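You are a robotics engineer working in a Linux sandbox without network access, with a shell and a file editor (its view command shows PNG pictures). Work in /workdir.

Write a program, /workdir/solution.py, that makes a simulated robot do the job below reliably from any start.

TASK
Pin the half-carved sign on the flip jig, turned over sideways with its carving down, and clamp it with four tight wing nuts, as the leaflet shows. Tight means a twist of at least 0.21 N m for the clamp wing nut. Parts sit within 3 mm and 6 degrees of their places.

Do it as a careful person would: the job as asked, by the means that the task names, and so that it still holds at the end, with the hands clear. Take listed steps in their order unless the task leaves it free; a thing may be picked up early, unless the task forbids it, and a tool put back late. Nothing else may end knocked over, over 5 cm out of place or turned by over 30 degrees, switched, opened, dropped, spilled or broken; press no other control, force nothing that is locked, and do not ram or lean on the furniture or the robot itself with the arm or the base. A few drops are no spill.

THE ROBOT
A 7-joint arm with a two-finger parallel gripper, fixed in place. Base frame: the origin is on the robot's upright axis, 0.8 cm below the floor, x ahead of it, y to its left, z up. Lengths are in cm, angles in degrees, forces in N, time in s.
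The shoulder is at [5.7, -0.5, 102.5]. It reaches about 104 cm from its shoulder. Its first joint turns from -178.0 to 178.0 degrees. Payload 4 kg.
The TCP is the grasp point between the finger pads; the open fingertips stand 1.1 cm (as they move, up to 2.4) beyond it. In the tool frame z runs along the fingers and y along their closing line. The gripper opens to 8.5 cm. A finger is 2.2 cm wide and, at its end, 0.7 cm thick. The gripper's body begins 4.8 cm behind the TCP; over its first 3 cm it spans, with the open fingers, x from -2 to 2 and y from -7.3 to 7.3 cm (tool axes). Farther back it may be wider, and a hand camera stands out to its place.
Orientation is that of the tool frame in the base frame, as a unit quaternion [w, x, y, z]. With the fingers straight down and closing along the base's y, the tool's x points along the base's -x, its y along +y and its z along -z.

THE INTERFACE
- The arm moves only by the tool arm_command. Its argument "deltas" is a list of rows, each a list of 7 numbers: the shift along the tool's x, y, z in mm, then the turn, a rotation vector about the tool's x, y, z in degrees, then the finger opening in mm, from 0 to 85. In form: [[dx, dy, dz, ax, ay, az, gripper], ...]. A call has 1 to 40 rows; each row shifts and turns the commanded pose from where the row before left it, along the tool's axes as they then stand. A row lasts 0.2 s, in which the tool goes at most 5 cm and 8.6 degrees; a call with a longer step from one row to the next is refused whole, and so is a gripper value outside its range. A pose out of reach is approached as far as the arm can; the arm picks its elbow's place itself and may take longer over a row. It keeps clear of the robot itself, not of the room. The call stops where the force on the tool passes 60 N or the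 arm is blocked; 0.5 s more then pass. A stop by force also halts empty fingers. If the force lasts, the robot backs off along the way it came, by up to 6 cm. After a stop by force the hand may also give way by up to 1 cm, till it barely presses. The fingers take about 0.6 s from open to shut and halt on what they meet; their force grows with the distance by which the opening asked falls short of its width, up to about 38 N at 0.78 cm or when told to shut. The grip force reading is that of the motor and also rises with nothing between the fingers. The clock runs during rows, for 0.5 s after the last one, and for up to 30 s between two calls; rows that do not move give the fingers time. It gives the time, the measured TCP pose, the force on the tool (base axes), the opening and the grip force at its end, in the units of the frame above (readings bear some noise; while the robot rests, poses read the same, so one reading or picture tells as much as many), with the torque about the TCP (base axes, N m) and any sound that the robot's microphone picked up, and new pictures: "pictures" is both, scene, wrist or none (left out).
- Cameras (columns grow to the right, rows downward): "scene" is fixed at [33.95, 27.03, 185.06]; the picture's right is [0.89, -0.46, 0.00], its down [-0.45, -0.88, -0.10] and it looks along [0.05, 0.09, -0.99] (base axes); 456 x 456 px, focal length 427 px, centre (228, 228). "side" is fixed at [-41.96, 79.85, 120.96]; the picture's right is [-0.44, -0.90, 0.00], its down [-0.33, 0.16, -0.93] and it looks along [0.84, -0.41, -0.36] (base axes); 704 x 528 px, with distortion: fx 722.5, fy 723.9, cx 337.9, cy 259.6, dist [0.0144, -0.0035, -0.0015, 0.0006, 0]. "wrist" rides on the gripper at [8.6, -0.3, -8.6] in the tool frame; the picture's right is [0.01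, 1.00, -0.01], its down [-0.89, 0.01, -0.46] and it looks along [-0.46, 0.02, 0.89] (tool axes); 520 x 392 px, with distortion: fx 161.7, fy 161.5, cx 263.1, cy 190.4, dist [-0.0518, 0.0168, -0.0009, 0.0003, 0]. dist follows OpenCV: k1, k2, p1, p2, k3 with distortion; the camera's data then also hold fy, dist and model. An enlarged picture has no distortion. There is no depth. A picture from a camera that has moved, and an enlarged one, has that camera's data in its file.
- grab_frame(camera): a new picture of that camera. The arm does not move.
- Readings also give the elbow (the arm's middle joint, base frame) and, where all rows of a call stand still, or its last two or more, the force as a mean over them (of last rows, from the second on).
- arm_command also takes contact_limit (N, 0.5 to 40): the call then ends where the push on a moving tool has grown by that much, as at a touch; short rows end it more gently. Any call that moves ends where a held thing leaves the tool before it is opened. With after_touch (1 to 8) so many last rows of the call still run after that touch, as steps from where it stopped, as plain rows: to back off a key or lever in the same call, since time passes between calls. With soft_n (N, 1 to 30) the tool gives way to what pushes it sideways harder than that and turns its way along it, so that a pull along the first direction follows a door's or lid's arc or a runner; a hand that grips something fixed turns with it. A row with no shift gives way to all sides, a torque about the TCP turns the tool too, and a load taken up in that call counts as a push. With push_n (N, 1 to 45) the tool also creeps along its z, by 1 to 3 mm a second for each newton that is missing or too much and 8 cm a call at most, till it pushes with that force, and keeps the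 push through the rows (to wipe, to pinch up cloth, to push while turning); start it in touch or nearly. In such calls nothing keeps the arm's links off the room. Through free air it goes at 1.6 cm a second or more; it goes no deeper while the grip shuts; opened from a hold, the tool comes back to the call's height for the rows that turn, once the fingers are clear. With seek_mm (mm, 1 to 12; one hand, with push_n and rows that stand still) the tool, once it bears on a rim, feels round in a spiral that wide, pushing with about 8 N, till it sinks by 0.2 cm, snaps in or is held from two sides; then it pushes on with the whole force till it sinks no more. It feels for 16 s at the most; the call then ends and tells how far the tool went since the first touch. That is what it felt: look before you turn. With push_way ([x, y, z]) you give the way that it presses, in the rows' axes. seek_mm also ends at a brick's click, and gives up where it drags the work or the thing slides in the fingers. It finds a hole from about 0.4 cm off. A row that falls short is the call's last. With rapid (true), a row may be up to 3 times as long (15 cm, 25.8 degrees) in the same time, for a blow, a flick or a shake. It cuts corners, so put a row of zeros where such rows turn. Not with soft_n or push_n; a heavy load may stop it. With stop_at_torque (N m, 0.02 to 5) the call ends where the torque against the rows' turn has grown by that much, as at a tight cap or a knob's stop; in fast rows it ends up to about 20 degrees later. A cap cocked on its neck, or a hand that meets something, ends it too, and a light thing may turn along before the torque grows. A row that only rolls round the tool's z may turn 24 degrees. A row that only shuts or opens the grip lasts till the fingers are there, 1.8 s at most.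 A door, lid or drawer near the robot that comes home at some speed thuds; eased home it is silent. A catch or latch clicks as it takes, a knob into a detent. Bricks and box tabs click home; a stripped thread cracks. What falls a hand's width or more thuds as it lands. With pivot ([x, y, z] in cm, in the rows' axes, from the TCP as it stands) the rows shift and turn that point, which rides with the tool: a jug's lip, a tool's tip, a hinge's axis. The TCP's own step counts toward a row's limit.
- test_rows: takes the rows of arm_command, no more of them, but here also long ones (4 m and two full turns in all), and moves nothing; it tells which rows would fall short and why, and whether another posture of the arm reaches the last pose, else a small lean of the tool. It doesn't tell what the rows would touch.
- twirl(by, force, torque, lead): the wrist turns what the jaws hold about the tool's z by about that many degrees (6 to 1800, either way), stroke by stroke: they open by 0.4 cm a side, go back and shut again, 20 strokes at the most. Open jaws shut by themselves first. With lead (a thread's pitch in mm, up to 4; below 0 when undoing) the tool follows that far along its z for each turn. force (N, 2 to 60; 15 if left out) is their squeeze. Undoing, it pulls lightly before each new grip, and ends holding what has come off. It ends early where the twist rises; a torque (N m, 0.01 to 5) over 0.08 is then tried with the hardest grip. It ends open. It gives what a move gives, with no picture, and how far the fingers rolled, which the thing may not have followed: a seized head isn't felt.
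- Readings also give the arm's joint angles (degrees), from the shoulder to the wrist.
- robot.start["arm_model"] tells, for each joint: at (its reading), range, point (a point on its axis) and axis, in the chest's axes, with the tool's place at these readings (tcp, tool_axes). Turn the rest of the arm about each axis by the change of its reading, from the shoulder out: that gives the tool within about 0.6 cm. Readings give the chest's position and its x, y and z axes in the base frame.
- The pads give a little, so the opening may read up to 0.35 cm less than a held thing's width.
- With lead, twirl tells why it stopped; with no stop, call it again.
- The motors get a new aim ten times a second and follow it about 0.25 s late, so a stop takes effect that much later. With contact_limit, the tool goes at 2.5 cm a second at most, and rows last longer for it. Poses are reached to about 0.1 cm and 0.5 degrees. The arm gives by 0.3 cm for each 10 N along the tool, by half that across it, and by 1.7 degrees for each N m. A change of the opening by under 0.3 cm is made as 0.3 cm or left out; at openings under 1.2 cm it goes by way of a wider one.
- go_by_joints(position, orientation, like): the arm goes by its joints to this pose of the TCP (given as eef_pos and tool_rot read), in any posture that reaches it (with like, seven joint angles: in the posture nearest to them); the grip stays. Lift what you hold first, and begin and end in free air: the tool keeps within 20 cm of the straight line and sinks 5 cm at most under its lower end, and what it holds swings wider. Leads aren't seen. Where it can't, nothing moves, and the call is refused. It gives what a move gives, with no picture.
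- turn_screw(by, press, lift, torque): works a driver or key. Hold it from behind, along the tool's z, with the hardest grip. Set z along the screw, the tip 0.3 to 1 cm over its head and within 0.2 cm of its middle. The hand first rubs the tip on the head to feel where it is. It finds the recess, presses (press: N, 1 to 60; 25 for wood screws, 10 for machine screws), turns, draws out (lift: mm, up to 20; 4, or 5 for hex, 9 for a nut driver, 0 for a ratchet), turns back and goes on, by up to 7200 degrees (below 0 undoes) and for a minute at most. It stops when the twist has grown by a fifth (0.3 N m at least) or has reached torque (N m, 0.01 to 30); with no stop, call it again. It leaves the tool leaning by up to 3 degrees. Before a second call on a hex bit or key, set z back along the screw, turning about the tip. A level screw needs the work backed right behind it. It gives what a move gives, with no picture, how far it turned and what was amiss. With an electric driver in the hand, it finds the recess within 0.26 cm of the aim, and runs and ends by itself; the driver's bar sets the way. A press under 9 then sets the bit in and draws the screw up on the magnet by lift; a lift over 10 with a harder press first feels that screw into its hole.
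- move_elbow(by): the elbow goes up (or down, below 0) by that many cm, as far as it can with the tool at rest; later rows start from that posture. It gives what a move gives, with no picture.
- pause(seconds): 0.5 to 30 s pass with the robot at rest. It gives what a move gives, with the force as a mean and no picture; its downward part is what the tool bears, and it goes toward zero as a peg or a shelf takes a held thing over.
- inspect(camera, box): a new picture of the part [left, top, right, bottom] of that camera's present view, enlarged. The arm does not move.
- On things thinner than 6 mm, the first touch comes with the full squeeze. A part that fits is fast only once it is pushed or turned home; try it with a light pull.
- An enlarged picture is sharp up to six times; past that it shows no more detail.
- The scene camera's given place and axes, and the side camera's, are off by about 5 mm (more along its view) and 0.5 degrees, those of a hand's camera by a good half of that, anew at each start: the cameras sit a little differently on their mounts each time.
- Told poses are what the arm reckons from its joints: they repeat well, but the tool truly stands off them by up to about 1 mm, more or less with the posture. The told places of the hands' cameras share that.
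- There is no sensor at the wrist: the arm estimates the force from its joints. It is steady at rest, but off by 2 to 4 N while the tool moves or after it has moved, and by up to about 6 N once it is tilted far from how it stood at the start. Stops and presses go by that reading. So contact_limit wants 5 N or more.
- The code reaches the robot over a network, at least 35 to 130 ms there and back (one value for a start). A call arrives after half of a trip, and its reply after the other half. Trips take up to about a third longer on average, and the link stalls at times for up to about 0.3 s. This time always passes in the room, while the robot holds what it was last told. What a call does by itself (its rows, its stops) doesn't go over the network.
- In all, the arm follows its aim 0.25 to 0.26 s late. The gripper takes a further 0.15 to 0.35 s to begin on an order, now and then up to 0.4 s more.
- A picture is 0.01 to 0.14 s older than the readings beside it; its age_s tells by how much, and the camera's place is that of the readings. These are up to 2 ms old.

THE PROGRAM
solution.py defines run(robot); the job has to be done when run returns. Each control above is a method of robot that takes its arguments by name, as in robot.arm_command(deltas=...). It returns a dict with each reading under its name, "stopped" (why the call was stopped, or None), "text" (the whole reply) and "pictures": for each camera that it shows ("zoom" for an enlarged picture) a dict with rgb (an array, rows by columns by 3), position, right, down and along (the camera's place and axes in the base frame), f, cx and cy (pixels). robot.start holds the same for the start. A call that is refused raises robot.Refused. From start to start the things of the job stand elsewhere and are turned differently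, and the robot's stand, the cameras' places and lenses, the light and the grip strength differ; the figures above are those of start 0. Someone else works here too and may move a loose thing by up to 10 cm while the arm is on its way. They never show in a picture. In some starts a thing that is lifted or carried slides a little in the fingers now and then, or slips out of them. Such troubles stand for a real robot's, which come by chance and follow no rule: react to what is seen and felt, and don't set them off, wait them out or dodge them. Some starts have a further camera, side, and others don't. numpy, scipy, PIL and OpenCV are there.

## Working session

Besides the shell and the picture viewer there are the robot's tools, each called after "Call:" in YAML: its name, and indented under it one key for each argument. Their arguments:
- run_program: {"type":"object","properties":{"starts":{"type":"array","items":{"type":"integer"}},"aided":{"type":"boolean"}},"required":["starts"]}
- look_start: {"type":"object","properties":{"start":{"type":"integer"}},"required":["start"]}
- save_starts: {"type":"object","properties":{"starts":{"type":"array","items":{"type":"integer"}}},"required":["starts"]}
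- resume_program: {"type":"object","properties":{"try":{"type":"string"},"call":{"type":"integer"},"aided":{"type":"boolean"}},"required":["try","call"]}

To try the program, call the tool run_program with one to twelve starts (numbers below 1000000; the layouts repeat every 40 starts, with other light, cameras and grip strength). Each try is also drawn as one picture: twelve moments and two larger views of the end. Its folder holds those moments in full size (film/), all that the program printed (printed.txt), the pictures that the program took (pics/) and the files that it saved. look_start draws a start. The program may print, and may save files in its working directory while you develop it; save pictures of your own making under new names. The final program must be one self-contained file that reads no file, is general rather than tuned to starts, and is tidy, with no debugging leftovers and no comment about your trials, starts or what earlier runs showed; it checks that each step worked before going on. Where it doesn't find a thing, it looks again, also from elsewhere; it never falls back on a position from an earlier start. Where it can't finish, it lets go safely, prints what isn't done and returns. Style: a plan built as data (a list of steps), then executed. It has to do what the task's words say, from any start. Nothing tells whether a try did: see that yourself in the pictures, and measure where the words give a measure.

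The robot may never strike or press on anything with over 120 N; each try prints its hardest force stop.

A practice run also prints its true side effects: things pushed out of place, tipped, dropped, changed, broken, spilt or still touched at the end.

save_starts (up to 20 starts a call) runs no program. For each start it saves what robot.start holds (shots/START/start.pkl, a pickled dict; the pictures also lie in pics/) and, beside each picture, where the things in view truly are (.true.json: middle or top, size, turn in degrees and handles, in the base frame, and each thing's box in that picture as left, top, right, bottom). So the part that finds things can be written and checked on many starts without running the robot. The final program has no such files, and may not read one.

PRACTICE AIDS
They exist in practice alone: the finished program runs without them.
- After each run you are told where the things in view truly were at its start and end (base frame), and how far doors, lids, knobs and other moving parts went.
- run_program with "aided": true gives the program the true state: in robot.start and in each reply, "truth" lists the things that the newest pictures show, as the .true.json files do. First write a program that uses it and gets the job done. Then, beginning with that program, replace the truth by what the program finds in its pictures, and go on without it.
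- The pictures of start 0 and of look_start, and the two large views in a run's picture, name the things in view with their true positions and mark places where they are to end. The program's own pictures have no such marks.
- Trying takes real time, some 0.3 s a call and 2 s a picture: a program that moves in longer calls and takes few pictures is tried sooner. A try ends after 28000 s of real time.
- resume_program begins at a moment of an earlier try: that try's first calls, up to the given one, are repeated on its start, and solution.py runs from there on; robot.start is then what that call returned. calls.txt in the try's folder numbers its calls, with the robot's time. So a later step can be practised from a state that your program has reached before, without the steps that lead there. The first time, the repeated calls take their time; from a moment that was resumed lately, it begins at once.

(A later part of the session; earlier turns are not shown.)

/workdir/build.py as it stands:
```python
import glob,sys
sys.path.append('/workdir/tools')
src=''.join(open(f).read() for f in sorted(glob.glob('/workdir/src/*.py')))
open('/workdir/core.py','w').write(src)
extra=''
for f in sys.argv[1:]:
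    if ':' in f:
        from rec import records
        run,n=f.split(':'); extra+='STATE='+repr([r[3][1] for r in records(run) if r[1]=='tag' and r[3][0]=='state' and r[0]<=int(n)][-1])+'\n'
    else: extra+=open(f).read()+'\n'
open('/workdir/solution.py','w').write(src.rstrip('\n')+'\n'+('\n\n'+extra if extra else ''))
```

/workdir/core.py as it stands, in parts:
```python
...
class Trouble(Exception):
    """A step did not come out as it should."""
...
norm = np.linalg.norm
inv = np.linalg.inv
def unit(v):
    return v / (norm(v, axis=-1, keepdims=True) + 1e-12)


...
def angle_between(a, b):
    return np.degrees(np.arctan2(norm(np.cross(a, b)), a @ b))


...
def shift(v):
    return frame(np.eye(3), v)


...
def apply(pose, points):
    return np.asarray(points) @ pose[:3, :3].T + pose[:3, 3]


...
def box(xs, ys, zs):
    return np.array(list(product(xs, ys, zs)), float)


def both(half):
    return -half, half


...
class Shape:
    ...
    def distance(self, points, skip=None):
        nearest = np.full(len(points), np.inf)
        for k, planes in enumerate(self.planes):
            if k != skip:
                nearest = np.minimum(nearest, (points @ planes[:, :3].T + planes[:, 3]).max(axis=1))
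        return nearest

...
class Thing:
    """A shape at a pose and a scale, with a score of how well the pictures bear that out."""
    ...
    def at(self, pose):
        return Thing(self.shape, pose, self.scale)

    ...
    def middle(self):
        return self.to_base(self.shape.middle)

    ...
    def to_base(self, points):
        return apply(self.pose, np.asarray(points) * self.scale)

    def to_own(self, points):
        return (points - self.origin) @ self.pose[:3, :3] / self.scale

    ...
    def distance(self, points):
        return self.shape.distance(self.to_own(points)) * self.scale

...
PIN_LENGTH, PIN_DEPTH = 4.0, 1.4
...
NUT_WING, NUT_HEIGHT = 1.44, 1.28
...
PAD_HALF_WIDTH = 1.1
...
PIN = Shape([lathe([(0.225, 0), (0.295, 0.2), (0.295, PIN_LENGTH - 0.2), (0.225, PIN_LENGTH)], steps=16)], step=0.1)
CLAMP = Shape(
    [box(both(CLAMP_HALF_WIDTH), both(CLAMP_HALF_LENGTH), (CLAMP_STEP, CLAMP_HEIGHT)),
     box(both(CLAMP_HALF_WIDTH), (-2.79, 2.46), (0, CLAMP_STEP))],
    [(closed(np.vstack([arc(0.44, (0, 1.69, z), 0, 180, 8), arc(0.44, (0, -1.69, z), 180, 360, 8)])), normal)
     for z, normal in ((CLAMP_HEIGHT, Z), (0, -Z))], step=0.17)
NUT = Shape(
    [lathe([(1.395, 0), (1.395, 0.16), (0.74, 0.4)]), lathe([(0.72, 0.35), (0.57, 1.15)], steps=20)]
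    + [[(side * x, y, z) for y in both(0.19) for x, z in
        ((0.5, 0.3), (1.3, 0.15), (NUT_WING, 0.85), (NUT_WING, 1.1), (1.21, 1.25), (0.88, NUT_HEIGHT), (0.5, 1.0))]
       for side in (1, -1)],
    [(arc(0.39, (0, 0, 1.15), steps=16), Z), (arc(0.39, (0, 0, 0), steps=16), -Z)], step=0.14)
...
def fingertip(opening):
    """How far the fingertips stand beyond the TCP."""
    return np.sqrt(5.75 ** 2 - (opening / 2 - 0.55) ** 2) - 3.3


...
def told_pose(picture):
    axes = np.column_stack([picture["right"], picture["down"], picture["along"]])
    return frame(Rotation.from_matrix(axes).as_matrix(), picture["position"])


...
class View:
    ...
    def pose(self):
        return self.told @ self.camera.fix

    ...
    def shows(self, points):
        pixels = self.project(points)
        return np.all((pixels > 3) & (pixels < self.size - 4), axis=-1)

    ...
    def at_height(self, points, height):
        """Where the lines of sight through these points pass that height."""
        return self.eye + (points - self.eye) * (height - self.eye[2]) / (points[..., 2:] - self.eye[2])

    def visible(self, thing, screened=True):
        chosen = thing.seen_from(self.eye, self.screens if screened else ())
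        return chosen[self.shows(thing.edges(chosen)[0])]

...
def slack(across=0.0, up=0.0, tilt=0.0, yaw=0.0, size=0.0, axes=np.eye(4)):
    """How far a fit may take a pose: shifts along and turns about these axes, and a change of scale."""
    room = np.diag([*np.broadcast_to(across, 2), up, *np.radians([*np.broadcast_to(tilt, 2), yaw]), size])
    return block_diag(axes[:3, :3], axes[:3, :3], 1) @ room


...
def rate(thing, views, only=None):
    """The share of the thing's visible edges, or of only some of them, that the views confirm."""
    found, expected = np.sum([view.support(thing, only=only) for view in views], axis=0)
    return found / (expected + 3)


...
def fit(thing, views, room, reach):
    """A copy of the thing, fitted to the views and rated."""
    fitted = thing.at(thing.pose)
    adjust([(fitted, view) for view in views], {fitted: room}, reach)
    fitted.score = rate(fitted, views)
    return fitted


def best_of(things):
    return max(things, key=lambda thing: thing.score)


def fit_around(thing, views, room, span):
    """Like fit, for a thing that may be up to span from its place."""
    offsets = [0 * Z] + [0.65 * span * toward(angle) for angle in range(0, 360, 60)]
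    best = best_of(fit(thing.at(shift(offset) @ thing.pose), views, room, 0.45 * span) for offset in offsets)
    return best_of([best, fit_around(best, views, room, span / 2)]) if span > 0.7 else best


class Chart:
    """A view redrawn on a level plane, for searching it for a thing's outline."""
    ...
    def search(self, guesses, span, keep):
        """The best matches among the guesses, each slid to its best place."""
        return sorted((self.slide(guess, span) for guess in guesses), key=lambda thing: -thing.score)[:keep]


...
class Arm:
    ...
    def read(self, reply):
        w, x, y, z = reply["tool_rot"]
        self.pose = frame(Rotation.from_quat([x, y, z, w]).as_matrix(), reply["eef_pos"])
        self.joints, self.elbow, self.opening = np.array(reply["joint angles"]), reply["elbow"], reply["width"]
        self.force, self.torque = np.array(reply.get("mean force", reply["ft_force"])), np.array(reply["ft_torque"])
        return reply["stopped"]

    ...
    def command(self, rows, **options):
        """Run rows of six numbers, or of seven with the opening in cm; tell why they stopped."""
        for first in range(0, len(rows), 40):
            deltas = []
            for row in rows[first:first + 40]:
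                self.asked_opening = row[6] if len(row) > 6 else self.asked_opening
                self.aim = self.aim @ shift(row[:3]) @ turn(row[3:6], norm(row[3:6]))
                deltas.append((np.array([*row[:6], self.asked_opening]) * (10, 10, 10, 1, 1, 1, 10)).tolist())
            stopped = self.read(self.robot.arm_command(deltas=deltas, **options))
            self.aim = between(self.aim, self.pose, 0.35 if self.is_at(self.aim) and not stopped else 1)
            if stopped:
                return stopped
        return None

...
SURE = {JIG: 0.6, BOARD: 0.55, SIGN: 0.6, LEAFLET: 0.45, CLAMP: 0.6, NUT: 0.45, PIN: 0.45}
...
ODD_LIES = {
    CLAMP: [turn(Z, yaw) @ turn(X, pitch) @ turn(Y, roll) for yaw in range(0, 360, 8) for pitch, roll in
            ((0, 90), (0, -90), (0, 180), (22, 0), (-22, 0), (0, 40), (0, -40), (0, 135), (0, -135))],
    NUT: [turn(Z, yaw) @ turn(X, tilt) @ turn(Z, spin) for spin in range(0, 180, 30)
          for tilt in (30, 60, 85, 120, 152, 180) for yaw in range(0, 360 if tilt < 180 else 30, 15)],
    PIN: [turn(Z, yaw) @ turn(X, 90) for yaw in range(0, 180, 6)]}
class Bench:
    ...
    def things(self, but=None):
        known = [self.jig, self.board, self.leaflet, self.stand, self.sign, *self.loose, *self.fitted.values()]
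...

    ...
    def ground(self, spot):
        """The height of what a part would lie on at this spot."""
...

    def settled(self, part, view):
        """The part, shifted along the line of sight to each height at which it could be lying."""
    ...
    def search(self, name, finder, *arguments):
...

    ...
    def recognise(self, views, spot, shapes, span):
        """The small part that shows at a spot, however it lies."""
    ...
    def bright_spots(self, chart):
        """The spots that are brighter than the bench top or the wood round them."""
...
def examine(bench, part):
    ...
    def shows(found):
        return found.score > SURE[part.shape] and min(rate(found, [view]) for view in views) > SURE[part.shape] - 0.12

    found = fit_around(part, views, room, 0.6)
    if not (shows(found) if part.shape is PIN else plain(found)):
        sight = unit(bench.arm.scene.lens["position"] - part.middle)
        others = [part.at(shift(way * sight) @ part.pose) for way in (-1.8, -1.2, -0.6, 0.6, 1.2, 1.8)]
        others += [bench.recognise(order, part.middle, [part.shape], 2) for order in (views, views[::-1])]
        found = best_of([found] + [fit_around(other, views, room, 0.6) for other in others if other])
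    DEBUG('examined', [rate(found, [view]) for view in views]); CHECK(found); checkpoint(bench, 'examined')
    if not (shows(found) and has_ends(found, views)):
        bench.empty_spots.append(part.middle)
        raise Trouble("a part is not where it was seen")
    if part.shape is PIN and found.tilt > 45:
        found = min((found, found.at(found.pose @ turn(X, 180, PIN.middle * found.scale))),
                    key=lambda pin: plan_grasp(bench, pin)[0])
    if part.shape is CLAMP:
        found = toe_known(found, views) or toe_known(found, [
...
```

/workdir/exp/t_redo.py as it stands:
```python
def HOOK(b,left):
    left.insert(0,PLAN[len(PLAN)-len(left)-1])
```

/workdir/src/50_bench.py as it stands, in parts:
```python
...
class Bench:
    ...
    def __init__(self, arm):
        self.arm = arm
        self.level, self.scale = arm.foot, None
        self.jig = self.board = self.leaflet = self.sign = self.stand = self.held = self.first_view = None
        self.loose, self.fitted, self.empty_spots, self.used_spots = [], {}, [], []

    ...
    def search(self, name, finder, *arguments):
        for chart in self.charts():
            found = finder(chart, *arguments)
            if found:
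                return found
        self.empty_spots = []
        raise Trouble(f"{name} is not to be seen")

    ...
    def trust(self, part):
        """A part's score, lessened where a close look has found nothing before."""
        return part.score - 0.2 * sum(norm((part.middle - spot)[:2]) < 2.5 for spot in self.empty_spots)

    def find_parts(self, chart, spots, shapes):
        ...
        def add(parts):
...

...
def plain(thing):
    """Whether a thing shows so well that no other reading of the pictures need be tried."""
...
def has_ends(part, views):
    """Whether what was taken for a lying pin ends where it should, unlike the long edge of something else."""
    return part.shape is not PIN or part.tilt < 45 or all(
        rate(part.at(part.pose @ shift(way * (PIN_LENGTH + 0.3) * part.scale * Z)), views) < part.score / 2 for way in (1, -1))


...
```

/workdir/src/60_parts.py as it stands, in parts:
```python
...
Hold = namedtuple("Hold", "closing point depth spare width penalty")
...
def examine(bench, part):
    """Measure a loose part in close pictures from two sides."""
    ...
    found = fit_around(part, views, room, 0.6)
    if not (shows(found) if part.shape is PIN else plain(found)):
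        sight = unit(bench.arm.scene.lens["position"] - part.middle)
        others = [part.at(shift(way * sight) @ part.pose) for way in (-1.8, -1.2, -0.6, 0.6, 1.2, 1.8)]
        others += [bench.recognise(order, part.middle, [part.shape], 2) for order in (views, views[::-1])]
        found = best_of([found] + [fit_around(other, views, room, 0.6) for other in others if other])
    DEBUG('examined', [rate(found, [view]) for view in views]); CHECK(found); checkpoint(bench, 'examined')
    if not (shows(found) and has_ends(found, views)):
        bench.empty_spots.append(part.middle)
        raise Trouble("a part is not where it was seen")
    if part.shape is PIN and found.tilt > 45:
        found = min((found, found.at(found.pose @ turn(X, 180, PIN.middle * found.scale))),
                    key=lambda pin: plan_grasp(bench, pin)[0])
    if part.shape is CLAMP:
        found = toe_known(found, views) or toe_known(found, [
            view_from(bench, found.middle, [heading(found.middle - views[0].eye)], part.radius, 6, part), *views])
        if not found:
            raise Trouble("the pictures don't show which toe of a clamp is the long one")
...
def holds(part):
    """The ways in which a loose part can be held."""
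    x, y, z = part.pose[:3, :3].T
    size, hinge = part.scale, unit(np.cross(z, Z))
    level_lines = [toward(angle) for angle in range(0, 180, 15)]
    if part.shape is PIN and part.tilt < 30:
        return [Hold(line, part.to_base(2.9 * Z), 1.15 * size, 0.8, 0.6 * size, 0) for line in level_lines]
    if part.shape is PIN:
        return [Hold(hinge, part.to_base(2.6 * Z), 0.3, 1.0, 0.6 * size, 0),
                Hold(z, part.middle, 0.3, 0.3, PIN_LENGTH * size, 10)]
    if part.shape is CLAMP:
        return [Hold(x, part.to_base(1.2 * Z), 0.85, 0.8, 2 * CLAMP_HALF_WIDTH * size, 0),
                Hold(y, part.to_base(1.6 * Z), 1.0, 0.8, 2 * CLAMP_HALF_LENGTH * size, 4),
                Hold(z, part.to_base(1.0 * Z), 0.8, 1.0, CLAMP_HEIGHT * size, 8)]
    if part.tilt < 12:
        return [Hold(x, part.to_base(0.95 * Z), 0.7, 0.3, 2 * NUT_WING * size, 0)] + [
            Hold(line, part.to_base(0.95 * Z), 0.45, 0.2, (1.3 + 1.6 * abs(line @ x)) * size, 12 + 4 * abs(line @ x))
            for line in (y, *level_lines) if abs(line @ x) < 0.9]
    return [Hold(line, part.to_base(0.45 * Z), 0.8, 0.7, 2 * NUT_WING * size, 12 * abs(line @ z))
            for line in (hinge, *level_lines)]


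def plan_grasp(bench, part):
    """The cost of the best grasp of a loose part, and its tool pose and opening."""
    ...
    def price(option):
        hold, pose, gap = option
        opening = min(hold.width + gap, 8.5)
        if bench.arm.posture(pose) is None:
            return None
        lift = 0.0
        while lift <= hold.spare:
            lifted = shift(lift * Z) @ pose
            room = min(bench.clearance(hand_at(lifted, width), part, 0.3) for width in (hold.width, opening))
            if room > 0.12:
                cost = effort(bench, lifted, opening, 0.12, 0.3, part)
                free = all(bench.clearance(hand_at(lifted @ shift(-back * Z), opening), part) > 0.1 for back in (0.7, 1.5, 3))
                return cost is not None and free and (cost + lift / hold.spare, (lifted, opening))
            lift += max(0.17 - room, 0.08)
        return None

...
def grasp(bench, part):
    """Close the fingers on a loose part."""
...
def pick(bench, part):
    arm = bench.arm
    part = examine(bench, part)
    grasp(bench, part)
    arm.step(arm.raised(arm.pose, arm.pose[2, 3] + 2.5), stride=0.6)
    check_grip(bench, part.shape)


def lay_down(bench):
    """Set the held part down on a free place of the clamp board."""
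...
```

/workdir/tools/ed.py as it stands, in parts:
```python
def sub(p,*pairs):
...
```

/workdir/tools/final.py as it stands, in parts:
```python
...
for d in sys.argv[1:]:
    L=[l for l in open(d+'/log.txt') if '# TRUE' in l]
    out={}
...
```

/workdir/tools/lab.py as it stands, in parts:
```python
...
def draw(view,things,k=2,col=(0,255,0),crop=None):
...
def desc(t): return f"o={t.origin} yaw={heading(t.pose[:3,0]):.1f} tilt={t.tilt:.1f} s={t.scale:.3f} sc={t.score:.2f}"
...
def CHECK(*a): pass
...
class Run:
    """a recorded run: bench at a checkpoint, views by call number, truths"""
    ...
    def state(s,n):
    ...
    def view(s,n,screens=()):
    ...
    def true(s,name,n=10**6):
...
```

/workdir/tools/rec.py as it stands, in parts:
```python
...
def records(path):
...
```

```bash
cd /workdir && cat > /tmp/q1.py <<'EOF'
exec(open('/workdir/tools/lab.py').read())
R=Run('033_start87',370); b=R.b; a=R.a
T=np.array([68.9,-3.6,74.7])
false=b.loose[0]; print(desc(false), b.leaflet.distance(false.middle[None]), norm((false.middle-a.shoulder)[:2]))
b.loose=[]
v=R.view(330); ch=Chart(v,v.at_height(v.eye+v.pose[:3,2],b.level),80,.4)
spots=list(b.bright_spots(ch)); print(len(spots),spots[:3])
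spot=v.at_height(spots[0],b.ground(spots[0])+1); print(spot,b.ground(spots[0]),b.level)
w=R.view(331,b.things())
SURE[NUT]=.1
p=b.recognise([w],spot,[NUT],3); print(desc(p),p.middle-T)
chart=Chart(w,spot,9,.1)
guesses=[Thing(NUT, shift(spot) @ at @ shift(-NUT.middle), b.scale) for at in ODD_LIES[NUT]]
G=chart.search(guesses,3,18)
sight = spot + np.outer(np.linspace(-4, 4, 25), unit(w.eye - spot))
room=slack(.5,.03,8,10)
for g in G[:10]:
    S=list(b.settled(g,w)); f=fit(g.at(shift(w.at_height(g.middle,T[2])-g.middle)@g.pose),[w],room,.25)
    print(round(g.score,2),round(g.tilt),w.at_height(g.middle,T[2])-T,g.distance(sight).min().round(2),[round(fit(s,[w],room,.25).score,2) for s in S],round(f.score,2))
ims=[draw(w,[],2),draw(w,[p],2)]
for r in R.R:
    if 331<r[0]<=370 and r[1]=='inspect':
        u=R.view(r[0],b.things())
        if u.shows(false.middle): ims.append(draw(u,[false],2)); break
cv2.imwrite('view/m.png',cv2.resize(np.hstack(ims),None,fx=.55,fy=.55,interpolation=cv2.INTER_AREA))
EOF
python3 /tmp/q1.py
```

```text
o=[99.234 29.438 74.747] yaw=24.9 tilt=88.6 s=0.939 sc=0.47 [13.893] 97.84979816131202
40 [array([68.991, -3.679, 73.443]), array([ 54.191, -10.079,  73.443]), array([48.991, -0.879, 73.443])]
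[68.904 -3.532 74.443] 73.44305927670885 73.44305927670885
o=[68.902 -3.463 73.443] yaw=-4.3 tilt=10.8 s=0.939 sc=0.26 [ 0.022  0.026 -0.667]
0.39 60 [ 0.07  -0.058  0.   ] -0.2 [np.float64(0.62)] 0.62
0.34 85 [0.17  0.243 0.   ] -0.36 [np.float64(0.39), np.float64(0.48)] 0.4
0.33 60 [ 0.07  -0.058  0.   ] -0.19 [np.float64(0.56)] 0.57
0.33 60 [ 0.07  -0.058  0.   ] -0.2 [np.float64(0.53)] 0.53
0.33 85 [0.369 0.343 0.   ] -0.15 [np.float64(0.34), np.float64(0.45)] 0.33
0.32 60 [ 0.07  -0.058  0.   ] -0.2 [np.float64(0.49)] 0.49
0.31 60 [ 0.07  -0.058  0.   ] -0.2 [np.float64(0.51)] 0.51
0.31 85 [0.369 0.343 0.   ] -0.16 [np.float64(0.37), np.float64(0.47)] 0.38
0.31 120 [-0.306  0.865  0.   ] -0.09 [np.float64(0.51), np.float64(0.46)] 0.52
0.3 85 [0.369 0.343 0.   ] -0.15 [np.float64(0.36), np.float64(0.39)] 0.39
```

View /workdir/view/m.png

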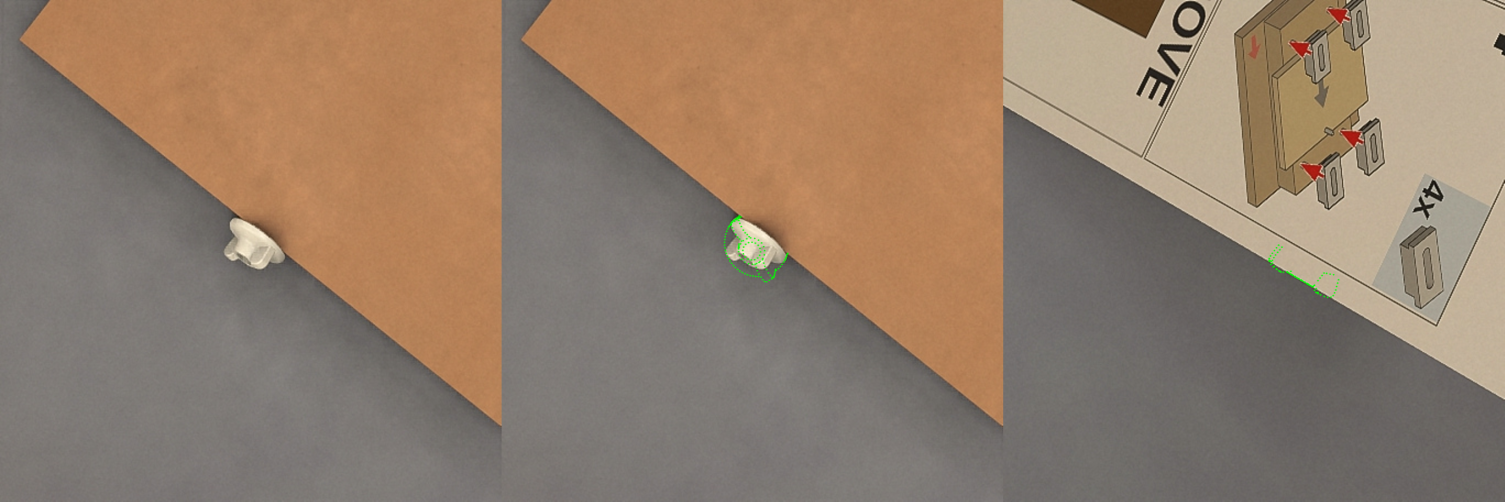

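```bash
cd /workdir && cat > /tmp/q2.py <<'EOF'
exec(open('/workdir/tools/lab.py').read())
import re
for d in sorted(glob.glob('runs/02[6-9]_*')+glob.glob('runs/03*')):
    name=d.split('/')[1]
    L=open(d+'/log.txt').read().split('\n')
    for i,l in enumerate(L):
        m=re.match(r'\[(\d+)\] # CHECK nut sc=([\d.]+) tilt=([\d.]+)',l)
        if m and 'examined' in L[i-1] and float(m[3])>12 and float(m[2])>.45:
            n=int(m[1])
            try: R=Run(name,n)
            except Exception as e: print(name,'x',e); continue
            rs=[r for r in R.R if r[0]>n and r[1]=='arm_command']
            k=next((j for j,r in enumerate(rs) if r[2]['deltas'][-1][6]==0),None)
            if k is None: continue
            R.a.read(rs[k-1][3]); P=R.a.pose; w0=R.a.opening
            part=min([p for p in R.b.loose if p.shape is NUT],key=lambda p:norm(p.middle-P[:3,3]))
            V=[R.view(r[0],R.b.things(part)) for r in R.R if r[0]<=n and r[1]=='inspect'and r[0]>n-6 and r[2]['camera']=='wrist'][-2:]
            f=fit_around(part,V,slack(.5,.5,4,6),.6)
            if f.score<float(m[2])-.05:
                g=R.b.recognise(V,part.middle,[NUT],2); f=fit_around(g,V,slack(.5,.5,4,6),.6) if g else f
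            h=inv(P)@f.pose
            print(name,n,l[l.index('sc='):][:28],f'refit {f.score:.2f} off-axis {np.degrees(np.arcsin(h[1,2])):.0f} wing {np.degrees(np.arccos(abs(h[1,0]))):.0f} origin',h[:3,3].round(2),'lean',round(angle_between(P[:3,2],-Z)),'w',w0,'->',rs[k][3]['width'],round(rs[k][3]['width']/R.b.scale,2))
EOF
python3 /tmp/q2.py
```

```text
028_start4 185 sc=0.73 tilt=179.1/180 ERR [ refit 0.73 off-axis 1 wing 77 origin [-0.11  0.1   1.67] lean 50 w 4.4 -> 3.12 2.89
028_start4 991 sc=0.74 tilt=128.0/128 ERR [ refit 0.74 off-axis 1 wing 1 origin [-0.16  0.08  1.94] lean 40 w 4.44 -> 3.16 2.93
030_start50 715 sc=0.62 tilt=55.4/58 ERR [ 0 refit 0.61 off-axis 0 wing 60 origin [0.23 0.04 2.61] lean 35 w 4.29 -> 1.15 1.13
031_start87 677 sc=0.65 tilt=65.4/68 ERR [-0 refit 0.65 off-axis 10 wing 64 origin [-1.1  -0.1   1.77] lean 5 w 4.05 -> 2.07 2.21
031_start90 586 sc=0.54 tilt=63.2/66 ERR [-0 refit 0.53 off-axis 0 wing 61 origin [ 1.12 -0.02  1.81] lean 0 w 4.29 -> 2.79 2.72
032_start84 607 sc=0.56 tilt=57.3/61 ERR [-0 refit 0.56 off-axis 0 wing 0 origin [-1.04  0.02  1.9 ] lean 10 w 4.43 -> 3.13 2.91
032_start96 556 sc=0.73 tilt=154.2/154 ERR [ refit 0.73 off-axis -0 wing 0 origin [-0.16 -0.    1.83] lean 60 w 4.0 -> 2.84 2.89
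033_start87 144 sc=0.61 tilt=64.7/68 ERR [-0 refit 0.61 off-axis 10 wing 63 origin [-1.05 -0.06  1.99] lean 10 w 3.99 -> 2.07 2.21
```

```bash
cd /workdir && python3 - <<'EOF'
exec(open('tools/ed.py').read())
sub('src/50_bench.py',
'self.loose, self.fitted, self.empty_spots, self.used_spots = [], {}, [], []','self.loose, self.fitted, self.refuted, self.used_spots = [], {}, [], []',
'        self.empty_spots = []\n','        self.refuted = []\n',
'''        """A part's score, lessened where a close look has found nothing before."""
        return part.score - 0.2 * sum(norm((part.middle - spot)[:2]) < 2.5 for spot in self.empty_spots)
''','''        """A part's score, lessened where as good a sighting has come to nothing before."""
        return part.score - 0.2 * sum(norm((part.middle - other.middle)[:2]) < 2.5 and part.score < other.score + 0.12
                                      for other in self.refuted)
''',
'''    """Whether what was taken for a lying pin ends where it should, unlike the long edge of something else."""
    return part.shape is not PIN or part.tilt < 45 or all(
        rate(part.at(part.pose @ shift(way * (PIN_LENGTH + 0.3) * part.scale * Z)), views) < part.score / 2 for way in (1, -1))
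''','''    """Whether what was taken for a pin or nut on its side ends where it should, unlike the long edge of something else."""
    axis = part.pose[:3, 2]
    lengthwise, share = (axis, 0.5) if part.shape is PIN else (unit(np.cross(axis, Z)), 0.6)
    return part.shape is CLAMP or abs(axis[2]) > 0.7 or all(
        rate(part.at(shift(way * lengthwise) @ part.pose), views) < share * part.score for way in both(2 * part.radius + 0.25))
''')
sub('src/60_parts.py',
'''        bench.empty_spots.append(part.middle)
        raise Trouble("a part is not where it was seen")''','''        raise Trouble("a part is not where it was seen")''',
'''        bench.empty_spots.append(part.middle)
    check_grip''','''        bench.refuted.append(part)
    check_grip''',
'''    part = examine(bench, part)
    grasp(bench, part)
''','''    try:
        part = examine(bench, part)
    except Trouble:
        bench.refuted.append(part)
        raise
    grasp(bench, part)
''',
'''    return [Hold(line, part.to_base(0.45 * Z), 0.8, 0.7, 2 * NUT_WING * size, 12 * abs(line @ z))
            for line in (hinge, *level_lines)]
''','''    return [Hold(line, part.to_base(height * Z), 0.8, 0.7, 2 * NUT_WING * size, height + 12 * abs(line @ z))
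            for line in (hinge, *level_lines) for height in (0.2, 0.85)]


def wedges_nut(nut, pose):
    """Whether the pads would meet the flange of a tipped nut with their rims, and so squeeze it out sideways."""
    tip = fingertip(2 * NUT_WING)
    x, _, z = apply(inv(pose), nut.origin)
    pads = nut.to_own(apply(pose, box(both(PAD_HALF_WIDTH), [0], (tip - 2.5, tip - 0.3))))
    return nut.tilt > 12 and min(PAD_HALF_WIDTH - abs(x), tip - z) < 0.2 and pads[:, 2].min() < 0.3
''',
'''                return cost is not None and free and (cost + lift / hold.spare, (lifted, opening))
''','''                risk = lift / hold.spare + 10 * (part.shape is NUT and wedges_nut(part, lifted))
                return cost is not None and free and (cost + risk, (lifted, opening))
''')
EOF
cat > /tmp/q3.py <<'EOF'
exec(open('/workdir/tools/lab.py').read())
import re
for name,n in [('028_start4',185),('028_start4',991),('030_start50',715),('031_start87',677),('031_start90',586),('032_start84',607),('032_start96',556),('033_start87',144)]:
    R=Run(name,n)
    rs=[r for r in R.R if r[0]>n and r[1]=='arm_command']
    k=next((j for j,r in enumerate(rs) if r[2]['deltas'][-1][6]==0),None)
    R.a.read(rs[k-1][3]); P=R.a.pose
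    part=min([p for p in R.b.loose if p.shape is NUT],key=lambda p:norm(p.middle-P[:3,3]))
    V=[R.view(r[0],R.b.things(part)) for r in R.R if r[0]<=n and r[1]=='inspect'and r[0]>n-6 and r[2]['camera']=='wrist'][-2:]
    f=fit_around(part,V,slack(.5,.5,4,6),.6)
    if not plain(f):
        g=R.b.recognise(V,part.middle,[NUT],2); f=best_of([f,fit_around(g,V,slack(.5,.5,4,6),.6)]) if g else f
    R.b.loose[R.b.loose.index(part)]=f
    t=time.time(); c,(Q,o)=plan_grasp(R.b,f); t=time.time()-t
    h=inv(Q)@f.pose; tip=fingertip(2.8)
    print(name,f'tilt {f.tilt:.0f} old wedge',wedges_nut(f,P),'new',wedges_nut(f,Q),f'cost {c:.1f} t={t:.1f} off-axis {np.degrees(np.arcsin(h[1,2])):.0f} wing {np.degrees(np.arccos(abs(h[1,0]))):.0f} origin',h[:3,3].round(2),'hub',apply(h,.9*Z*f.scale).round(2),'lean',round(angle_between(Q[:3,2],-Z)), 'ends',[round(rate(f.at(shift(w*unit(np.cross(f.pose[:3,2],Z)))@f.pose),V)/f.score,2) for w in both(2*f.radius+.25)])
EOF
python3 /tmp/q3.py
cat > /tmp/q4.py <<'EOF'
exec(open('/workdir/tools/lab.py').read())
import re
for d in sorted(glob.glob('runs/03*')):
    name=d.split('/')[1]; R=None; seen=set()
    for l in open(d+'/log.txt'):
        m=re.match(r'\[(\d+)\] # found',l)
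        if not m: continue
        n=int(m[1]); R=R or Run(name); b=R.state(n)
        for p in b.loose:
            if p.shape is NUT and 45<p.tilt<135 and tuple(p.middle.round()) not in seen:
                seen.add(tuple(p.middle.round()))
                C=[r for r in R.R if r[0]<=n and r[1]=='inspect' and r[2]['camera']=='scene' and r[2]['box'][2]-r[2]['box'][0]<90][-60:]
                def off(r):
                    z=r[3]['pictures']['zoom']; P=told_pose(z)@R.a.scene.fix; s=apply(inv(P),p.middle); return norm(z['f']*s[:2]/s[2]+(z['cx'],z['cy'])-228)
                r=min(C,key=off); V=[R.view(r[0],[t for t in b.things() if t not in b.loose])]
                T=R.true('clamp wing nut',r[0]); e=min(norm(p.middle-t['centre']) for t in T); sc=rate(p,V)
                print(name,n,f'sc {p.score:.2f}/{sc:.2f} tilt {p.tilt:.0f} err {e:.1f}',[round(float(rate(p.at(shift(w*unit(np.cross(p.pose[:3,2],Z)))@p.pose),V)/p.score),2) for w in (*both(2*p.radius+.25),*both(.6))], 'shown',round(len(V[0].visible(p))/len(V[0].visible(p,False)),2))
EOF
python3 /tmp/q4.py
```

```text
028_start4 tilt 179 old wedge False new False cost 18.1 t=4.0 off-axis 1 wing 77 origin [-0.16 -0.    1.7 ] hub [-0.91  0.01  2.31] lean 50 ends [np.float64(0.05), np.float64(0.01)]
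028_start4 tilt 128 old wedge False new False cost 11.4 t=0.4 off-axis 0 wing 1 origin [0.03 0.   1.86] hub [1.   0.   1.83] lean 40 ends [np.float64(0.01), np.float64(0.01)]
030_start50 tilt 55 old wedge True new False cost 7.8 t=1.4 off-axis 4 wing 57 origin [ 0.09 -0.06  2.67] hub [0.25 0.   1.77] lean 45 ends [np.float64(0.15), np.float64(0.05)]
031_start87 tilt 65 old wedge True new False cost 12.2 t=1.5 off-axis 10 wing 65 origin [-1.08 -0.13  2.47] hub [-0.54  0.01  1.83] lean 25 ends [np.float64(0.08), np.float64(0.03)]
031_start90 tilt 63 old wedge True new False cost 10.9 t=2.4 off-axis 0 wing 61 origin [-1.05  0.    2.53] hub [-0.54  0.    1.75] lean 30 ends [np.float64(0.05), np.float64(0.06)]
032_start84 tilt 58 old wedge True new False cost 12.2 t=3.9 off-axis -0 wing 0 origin [0.94 0.   2.87] hub [ 0.42 -0.    2.06] lean 25 ends [np.float64(0.09), np.float64(0.07)]
032_start96 tilt 154 old wedge False new False cost 13.9 t=0.4 off-axis -0 wing 0 origin [-0.18 -0.    1.79] hub [-1.07 -0.    1.85] lean 60 ends [np.float64(0.01), np.float64(0.0)]
033_start87 tilt 65 old wedge True new False cost 12.3 t=1.6 off-axis 10 wing 63 origin [-1.04 -0.14  2.54] hub [-0.52  0.01  1.89] lean 25 ends [np.float64(0.04), np.float64(0.03)]
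030_start47 54 sc 0.47/0.46 tilt 86 err 0.2 [0.0, 0.17, 0.34, 0.45] shown 1.0
030_start47 508 sc 0.49/0.33 tilt 82 err 0.2 [0.0, 0.11, 0.42, 0.5] shown 1.0
030_start50 46 sc 0.64/0.64 tilt 56 err 0.2 [0.06, 0.01, 0.16, 0.27] shown 1.0
031_start82 53 sc 0.48/0.47 tilt 83 err 12.4 [0.02, 0.06, 0.73, 0.73] shown 1.0
031_start82 53 sc 0.47/0.47 tilt 115 err 15.1 [0.0, 0.06, 0.74, 0.69] shown 1.0
031_start84 44 sc 0.73/0.73 tilt 60 err 0.1 [0.07, 0.0, 0.11, 0.09] shown 1.0
031_start85 52 sc 0.53/0.53 tilt 82 err 17.8 [0.79, 0.55, 0.9, 0.84] shown 1.0
031_start87 54 sc 0.56/0.56 tilt 117 err 1.0 [0.05, 0.01, 0.42, 0.34] shown 0.75
031_start90 58 sc 0.62/0.62 tilt 60 err 0.1 [0.05, 0.0, 0.19, 0.28] shown 1.0
031_start90 58 sc 0.49/0.49 tilt 91 err 12.9 [0.01, 0.2, 0.22, 0.29] shown 0.69
032_start84 45 sc 0.72/0.72 tilt 60 err 0.2 [0.06, 0.0, 0.12, 0.09] shown 1.0
032_start94 63 sc 0.48/0.48 tilt 115 err 15.5 [0.08, 0.0, 0.7, 0.72] shown 1.0
032_start94 63 sc 0.66/0.67 tilt 78 err 31.5 [0.25, 0.84, 0.98, 0.97] shown 0.74
032_start98 55 sc 0.57/0.57 tilt 117 err 11.9 [0.0, 0.0, 0.83, 0.62] shown 0.7
032_start99 47 sc 0.60/0.60 tilt 113 err 21.2 [0.1, 0.95, 0.79, 0.99] shown 1.0
033_start87 138 sc 0.58/0.57 tilt 65 err 0.2 [0.01, 0.01, 0.31, 0.35] shown 0.98
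033_start87 213 sc 0.46/0.46 tilt 88 err 39.1 [0.69, 0.9, 0.97, 0.97] shown 0.53
033_start87 370 sc 0.47/0.47 tilt 89 err 40.5 [0.98, 0.98, 1.02, 1.01] shown 0.53
033_start87 467 sc 0.48/0.47 tilt 81 err 21.8 [0.22, 0.9, 0.99, 0.91] shown 1.0
033_start87 699 sc 0.49/0.49 tilt 89 err 37.9 [0.95, 1.01, 1.01, 0.99] shown 0.53
```

```bash
cd /workdir && python3 - <<'EOF'
exec(open('tools/ed.py').read())
sub('src/50_bench.py',
'''    lengthwise, share = (axis, 0.5) if part.shape is PIN else (unit(np.cross(axis, Z)), 0.6)
    return part.shape is CLAMP or abs(axis[2]) > 0.7 or all(
        rate(part.at(shift(way * lengthwise) @ part.pose), views) < share * part.score for way in both(2 * part.radius + 0.25))
''','''    slide, share = ((PIN_LENGTH + 0.3) * axis, 0.5) if part.shape is PIN else (0.6 * unit(np.cross(axis, Z)), 0.68)
    return part.shape is CLAMP or abs(axis[2]) > 0.7 or all(
        rate(part.at(shift(way * slide) @ part.pose), views) < share * part.score for way in both(part.scale))
''')
EOF
head -3 runs/033_start87/calls.txt; wc -l runs/033_start87/calls.txt; python3 build.py exp/devbase.py exp/t_redo.py 031_start87:543
```

```text
1 1.3 s arm_command
2 8.8 s go_by_joints
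3 9.7 s arm_command
1261 runs/033_start87/calls.txt
```

Call:
resume_program:
  try: "031_start87"
  call: 543
  aided: true

```text
start 87: the program ran to its end; ended at 1574 s after 380 calls; force stops 0; side effects: none; picture: runs/034_start87/film.png
truly, at the start (base frame, cm): flip jig middle [50.3, 28.3, 77.4], turned -46.0 degrees; half-carved sign middle [46.6, 56.6, 79.7], turned -55.0 degrees; dowel pin middle [57.0, 1.3, 75.8], turned 165.0 degrees; dowel pin middle [61.2, -6.0, 75.8], turned 125.0 degrees; toe clamp middle [69.3, 10.1, 75.9], turned -33.0 degrees; toe clamp middle [71.1, 1.2, 75.9], turned -109.0 degrees; toe clamp middle [84.3, 5.2, 74.3], turned 20.0 degrees; toe clamp middle [76.6, 5.0, 75.9], turned 78.0 degrees; clamp wing nut middle [58.5, -10.3, 74.0], turned -112.0 degrees; clamp wing nut middle [53.4, 4.2, 75.6], turned -127.0 degrees; clamp wing nut middle [67.6, -9.4, 74.7], turned 169.0 degrees; clamp wing nut middle [80.5, -7.8, 74.0], turned 65.0 degrees; batten board middle [46.7, 55.2, 76.3], turned -82.0 degrees
truly, at the end (base frame, cm): flip jig middle [50.3, 28.3, 77.4], turned -45.0 degrees; half-carved sign middle [50.3, 28.3, 79.3], turned 134.0 degrees; dowel pin middle [54.7, 32.6, 79.3], turned -162.0 degrees; dowel pin middle [45.9, 23.9, 79.3], turned 150.0 degrees; toe clamp middle [41.1, 24.3, 79.6], turned 134.0 degrees; toe clamp middle [54.5, 37.5, 79.6], turned -46.0 degrees; toe clamp middle [46.1, 19.2, 79.6], turned 134.0 degrees; toe clamp middle [59.7, 32.4, 79.6], turned -48.0 degrees; clamp wing nut middle [46.1, 19.1, 81.1], turned -50.0 degrees; clamp wing nut middle [59.5, 32.3, 81.1], turned -68.0 degrees; clamp wing nut middle [54.5, 37.4, 81.1], turned -29.0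 degrees; clamp wing nut middle [41.1, 24.2, 81.1], turned 125.0 degrees; clamp board middle [67.6, 2.7, 74.2], turned -60.0 degrees; batten board middle [46.7, 55.2, 76.3], turned -82.0 degrees; leaflet middle [82.4, 44.0, 86.7], turned -63.0 degrees
screw down nut 2: a clamp had shifted under its nut
The sign is pinned and clamped.
```

```bash
cd /workdir && grep -E "# (CHECK|clamp|twists|TROUBLE|held)" runs/034_start87/log.txt | cut -c1-150; python3 tools/final.py runs/034*; python3 tools/moves.py runs/034*; python3 - <<'EOF'
exec(open('/workdir/tools/lab.py').read())
R=records('031_start87')
for r in R:
    if r[0] in (222,331,366,410,433,438,470,543) and isinstance(r[3],dict) and r[3].get('truth'):
        print(r[0],[(t['name'][-5:],t['centre'],t['yaw']) for t in r[3]['truth'] if t['name']=='flip jig' or norm(np.array(t['centre'][:2])-(59.6,32.3))<1])
EOF
```

```text
[6] # CHECK nut sc=0.66 tilt=0.0/0 ERR [-0.05 -0.01 -0.03] -1
[20] # twists [0.   0.41 0.41 0.27 0.62] 26 1.2 [-0.    0.04 -0.04]
[27] # clamp 0.87 [ 0.02 -0.32 -0.02] [-0.18 -0.24 -0.39]
[39] # clamp 0.8 [ 0.01 -0.33 -0.02] [-0.23 -0.19 -0.37]
[56] # clamp 0.8 [-0.06  0.06 -0.  ] [-0.03  0.    0.  ]
[56] # TROUBLE a clamp had shifted under its nut
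[74] # CHECK nut sc=0.65 tilt=0.0/0 ERR [-0.03 -0.03  0.01] -179
[85] # twists [0.   0.09 0.61 0.25] 18 1.17 [-0.01 -0.03 -0.03]
[92] # clamp 0.91 [-0.03  0.03 -0.08] [-0.01 -0.04  0.02]
[137] # CHECK nut sc=0.71 tilt=5.3/0 ERR [0.01 0.05 0.04] -180
[137] # CHECK nut sc=0.58 tilt=65.1/68 ERR [-0.04  0.12  0.13] -3
[143] # CHECK nut sc=0.64 tilt=65.4/68 ERR [-0.07  0.03 -0.03] -1
[163] # CHECK nut sc=0.75 tilt=0.9/0 ERR [ 0.   -0.03 -0.1 ] 180
[174] # held 0.7 [-0.03 -0.02 -0.04] 2.14
[234] # twists [ 0.   -0.06 -0.21 -0.26  0.02  0.12] 10 1.08 [0.   0.04 0.  ]
[249] # twists [ 0.   -0.08 -0.18 -0.06  0.02 -0.03] 10 1.08 [-0.03 -0.   -0.04]
[265] # twists [0.   0.25 0.25 0.38 0.53] 26 1.11 [-0.01  0.03 -0.  ]
[272] # clamp 0.87 [ 0.03 -0.04  0.03] [-0.09 -0.04 -0.36]
[279] # CHECK nut sc=0.74 tilt=0.8/0 ERR [-0.02  0.01 -0.01] -180
[297] # CHECK nut sc=0.77 tilt=1.0/0 ERR [-0.02 -0.04 -0.01] 180
[308] # held 0.68 [-0.05 -0.01 -0.02] 0.89
[369] # twists [0.   0.36 0.24 0.58 0.64] 26 1.17 [-0.07 -0.05 -0.04]
[376] # clamp 0.89 [-0.05  0.04 -0.06] [ 0.07 -0.36 -0.81]
034_start87 | sign [-0.    0.    0.63] 180 180.0 | pin z 0.63 0.63 | clamps (+0.03,-0.02,+0) (+0.06,+0.06,+0) (-0.02,-0.01,+0) (+0.10,+0.20,-2) | nut z 2.54 2.54 2.54 2.54
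034_start87 []
331 [('p jig', [50.3, 28.3, 77.4], -46.0), ('clamp', [59.6, 32.4, 79.6], -45.0)]
366 [('p jig', [50.4, 28.3, 77.4], -46.0), ('clamp', [59.8, 32.4, 79.6], -48.0), ('g nut', [59.6, 32.3, 81.9], 164.0)]
410 [('p jig', [50.4, 28.3, 77.4], -46.0), ('clamp', [59.8, 32.4, 79.6], -48.0), ('g nut', [59.6, 32.3, 81.3], 120.0)]
433 [('p jig', [50.4, 28.3, 77.4], -46.0), ('clamp', [59.8, 32.4, 79.6], -48.0), ('g nut', [59.6, 32.3, 81.1], -69.0)]
438 [('p jig', [50.4, 28.3, 77.4], -46.0), ('clamp', [59.8, 32.4, 79.6], -48.0), ('g nut', [59.6, 32.3, 81.1], -69.0)]
470 [('p jig', [50.4, 28.3, 77.4], -46.0), ('clamp', [59.8, 32.4, 79.6], -48.0), ('g nut', [59.6, 32.3, 81.1], -69.0)]
543 [('p jig', [50.4, 28.3, 77.4], -46.0), ('clamp', [59.8, 32.4, 79.6], -48.0), ('g nut', [59.6, 32.3, 81.1], -68.0)]
```

```bash
cd /workdir && python3 build.py exp/devbase.py
```

```text
(no output)
```

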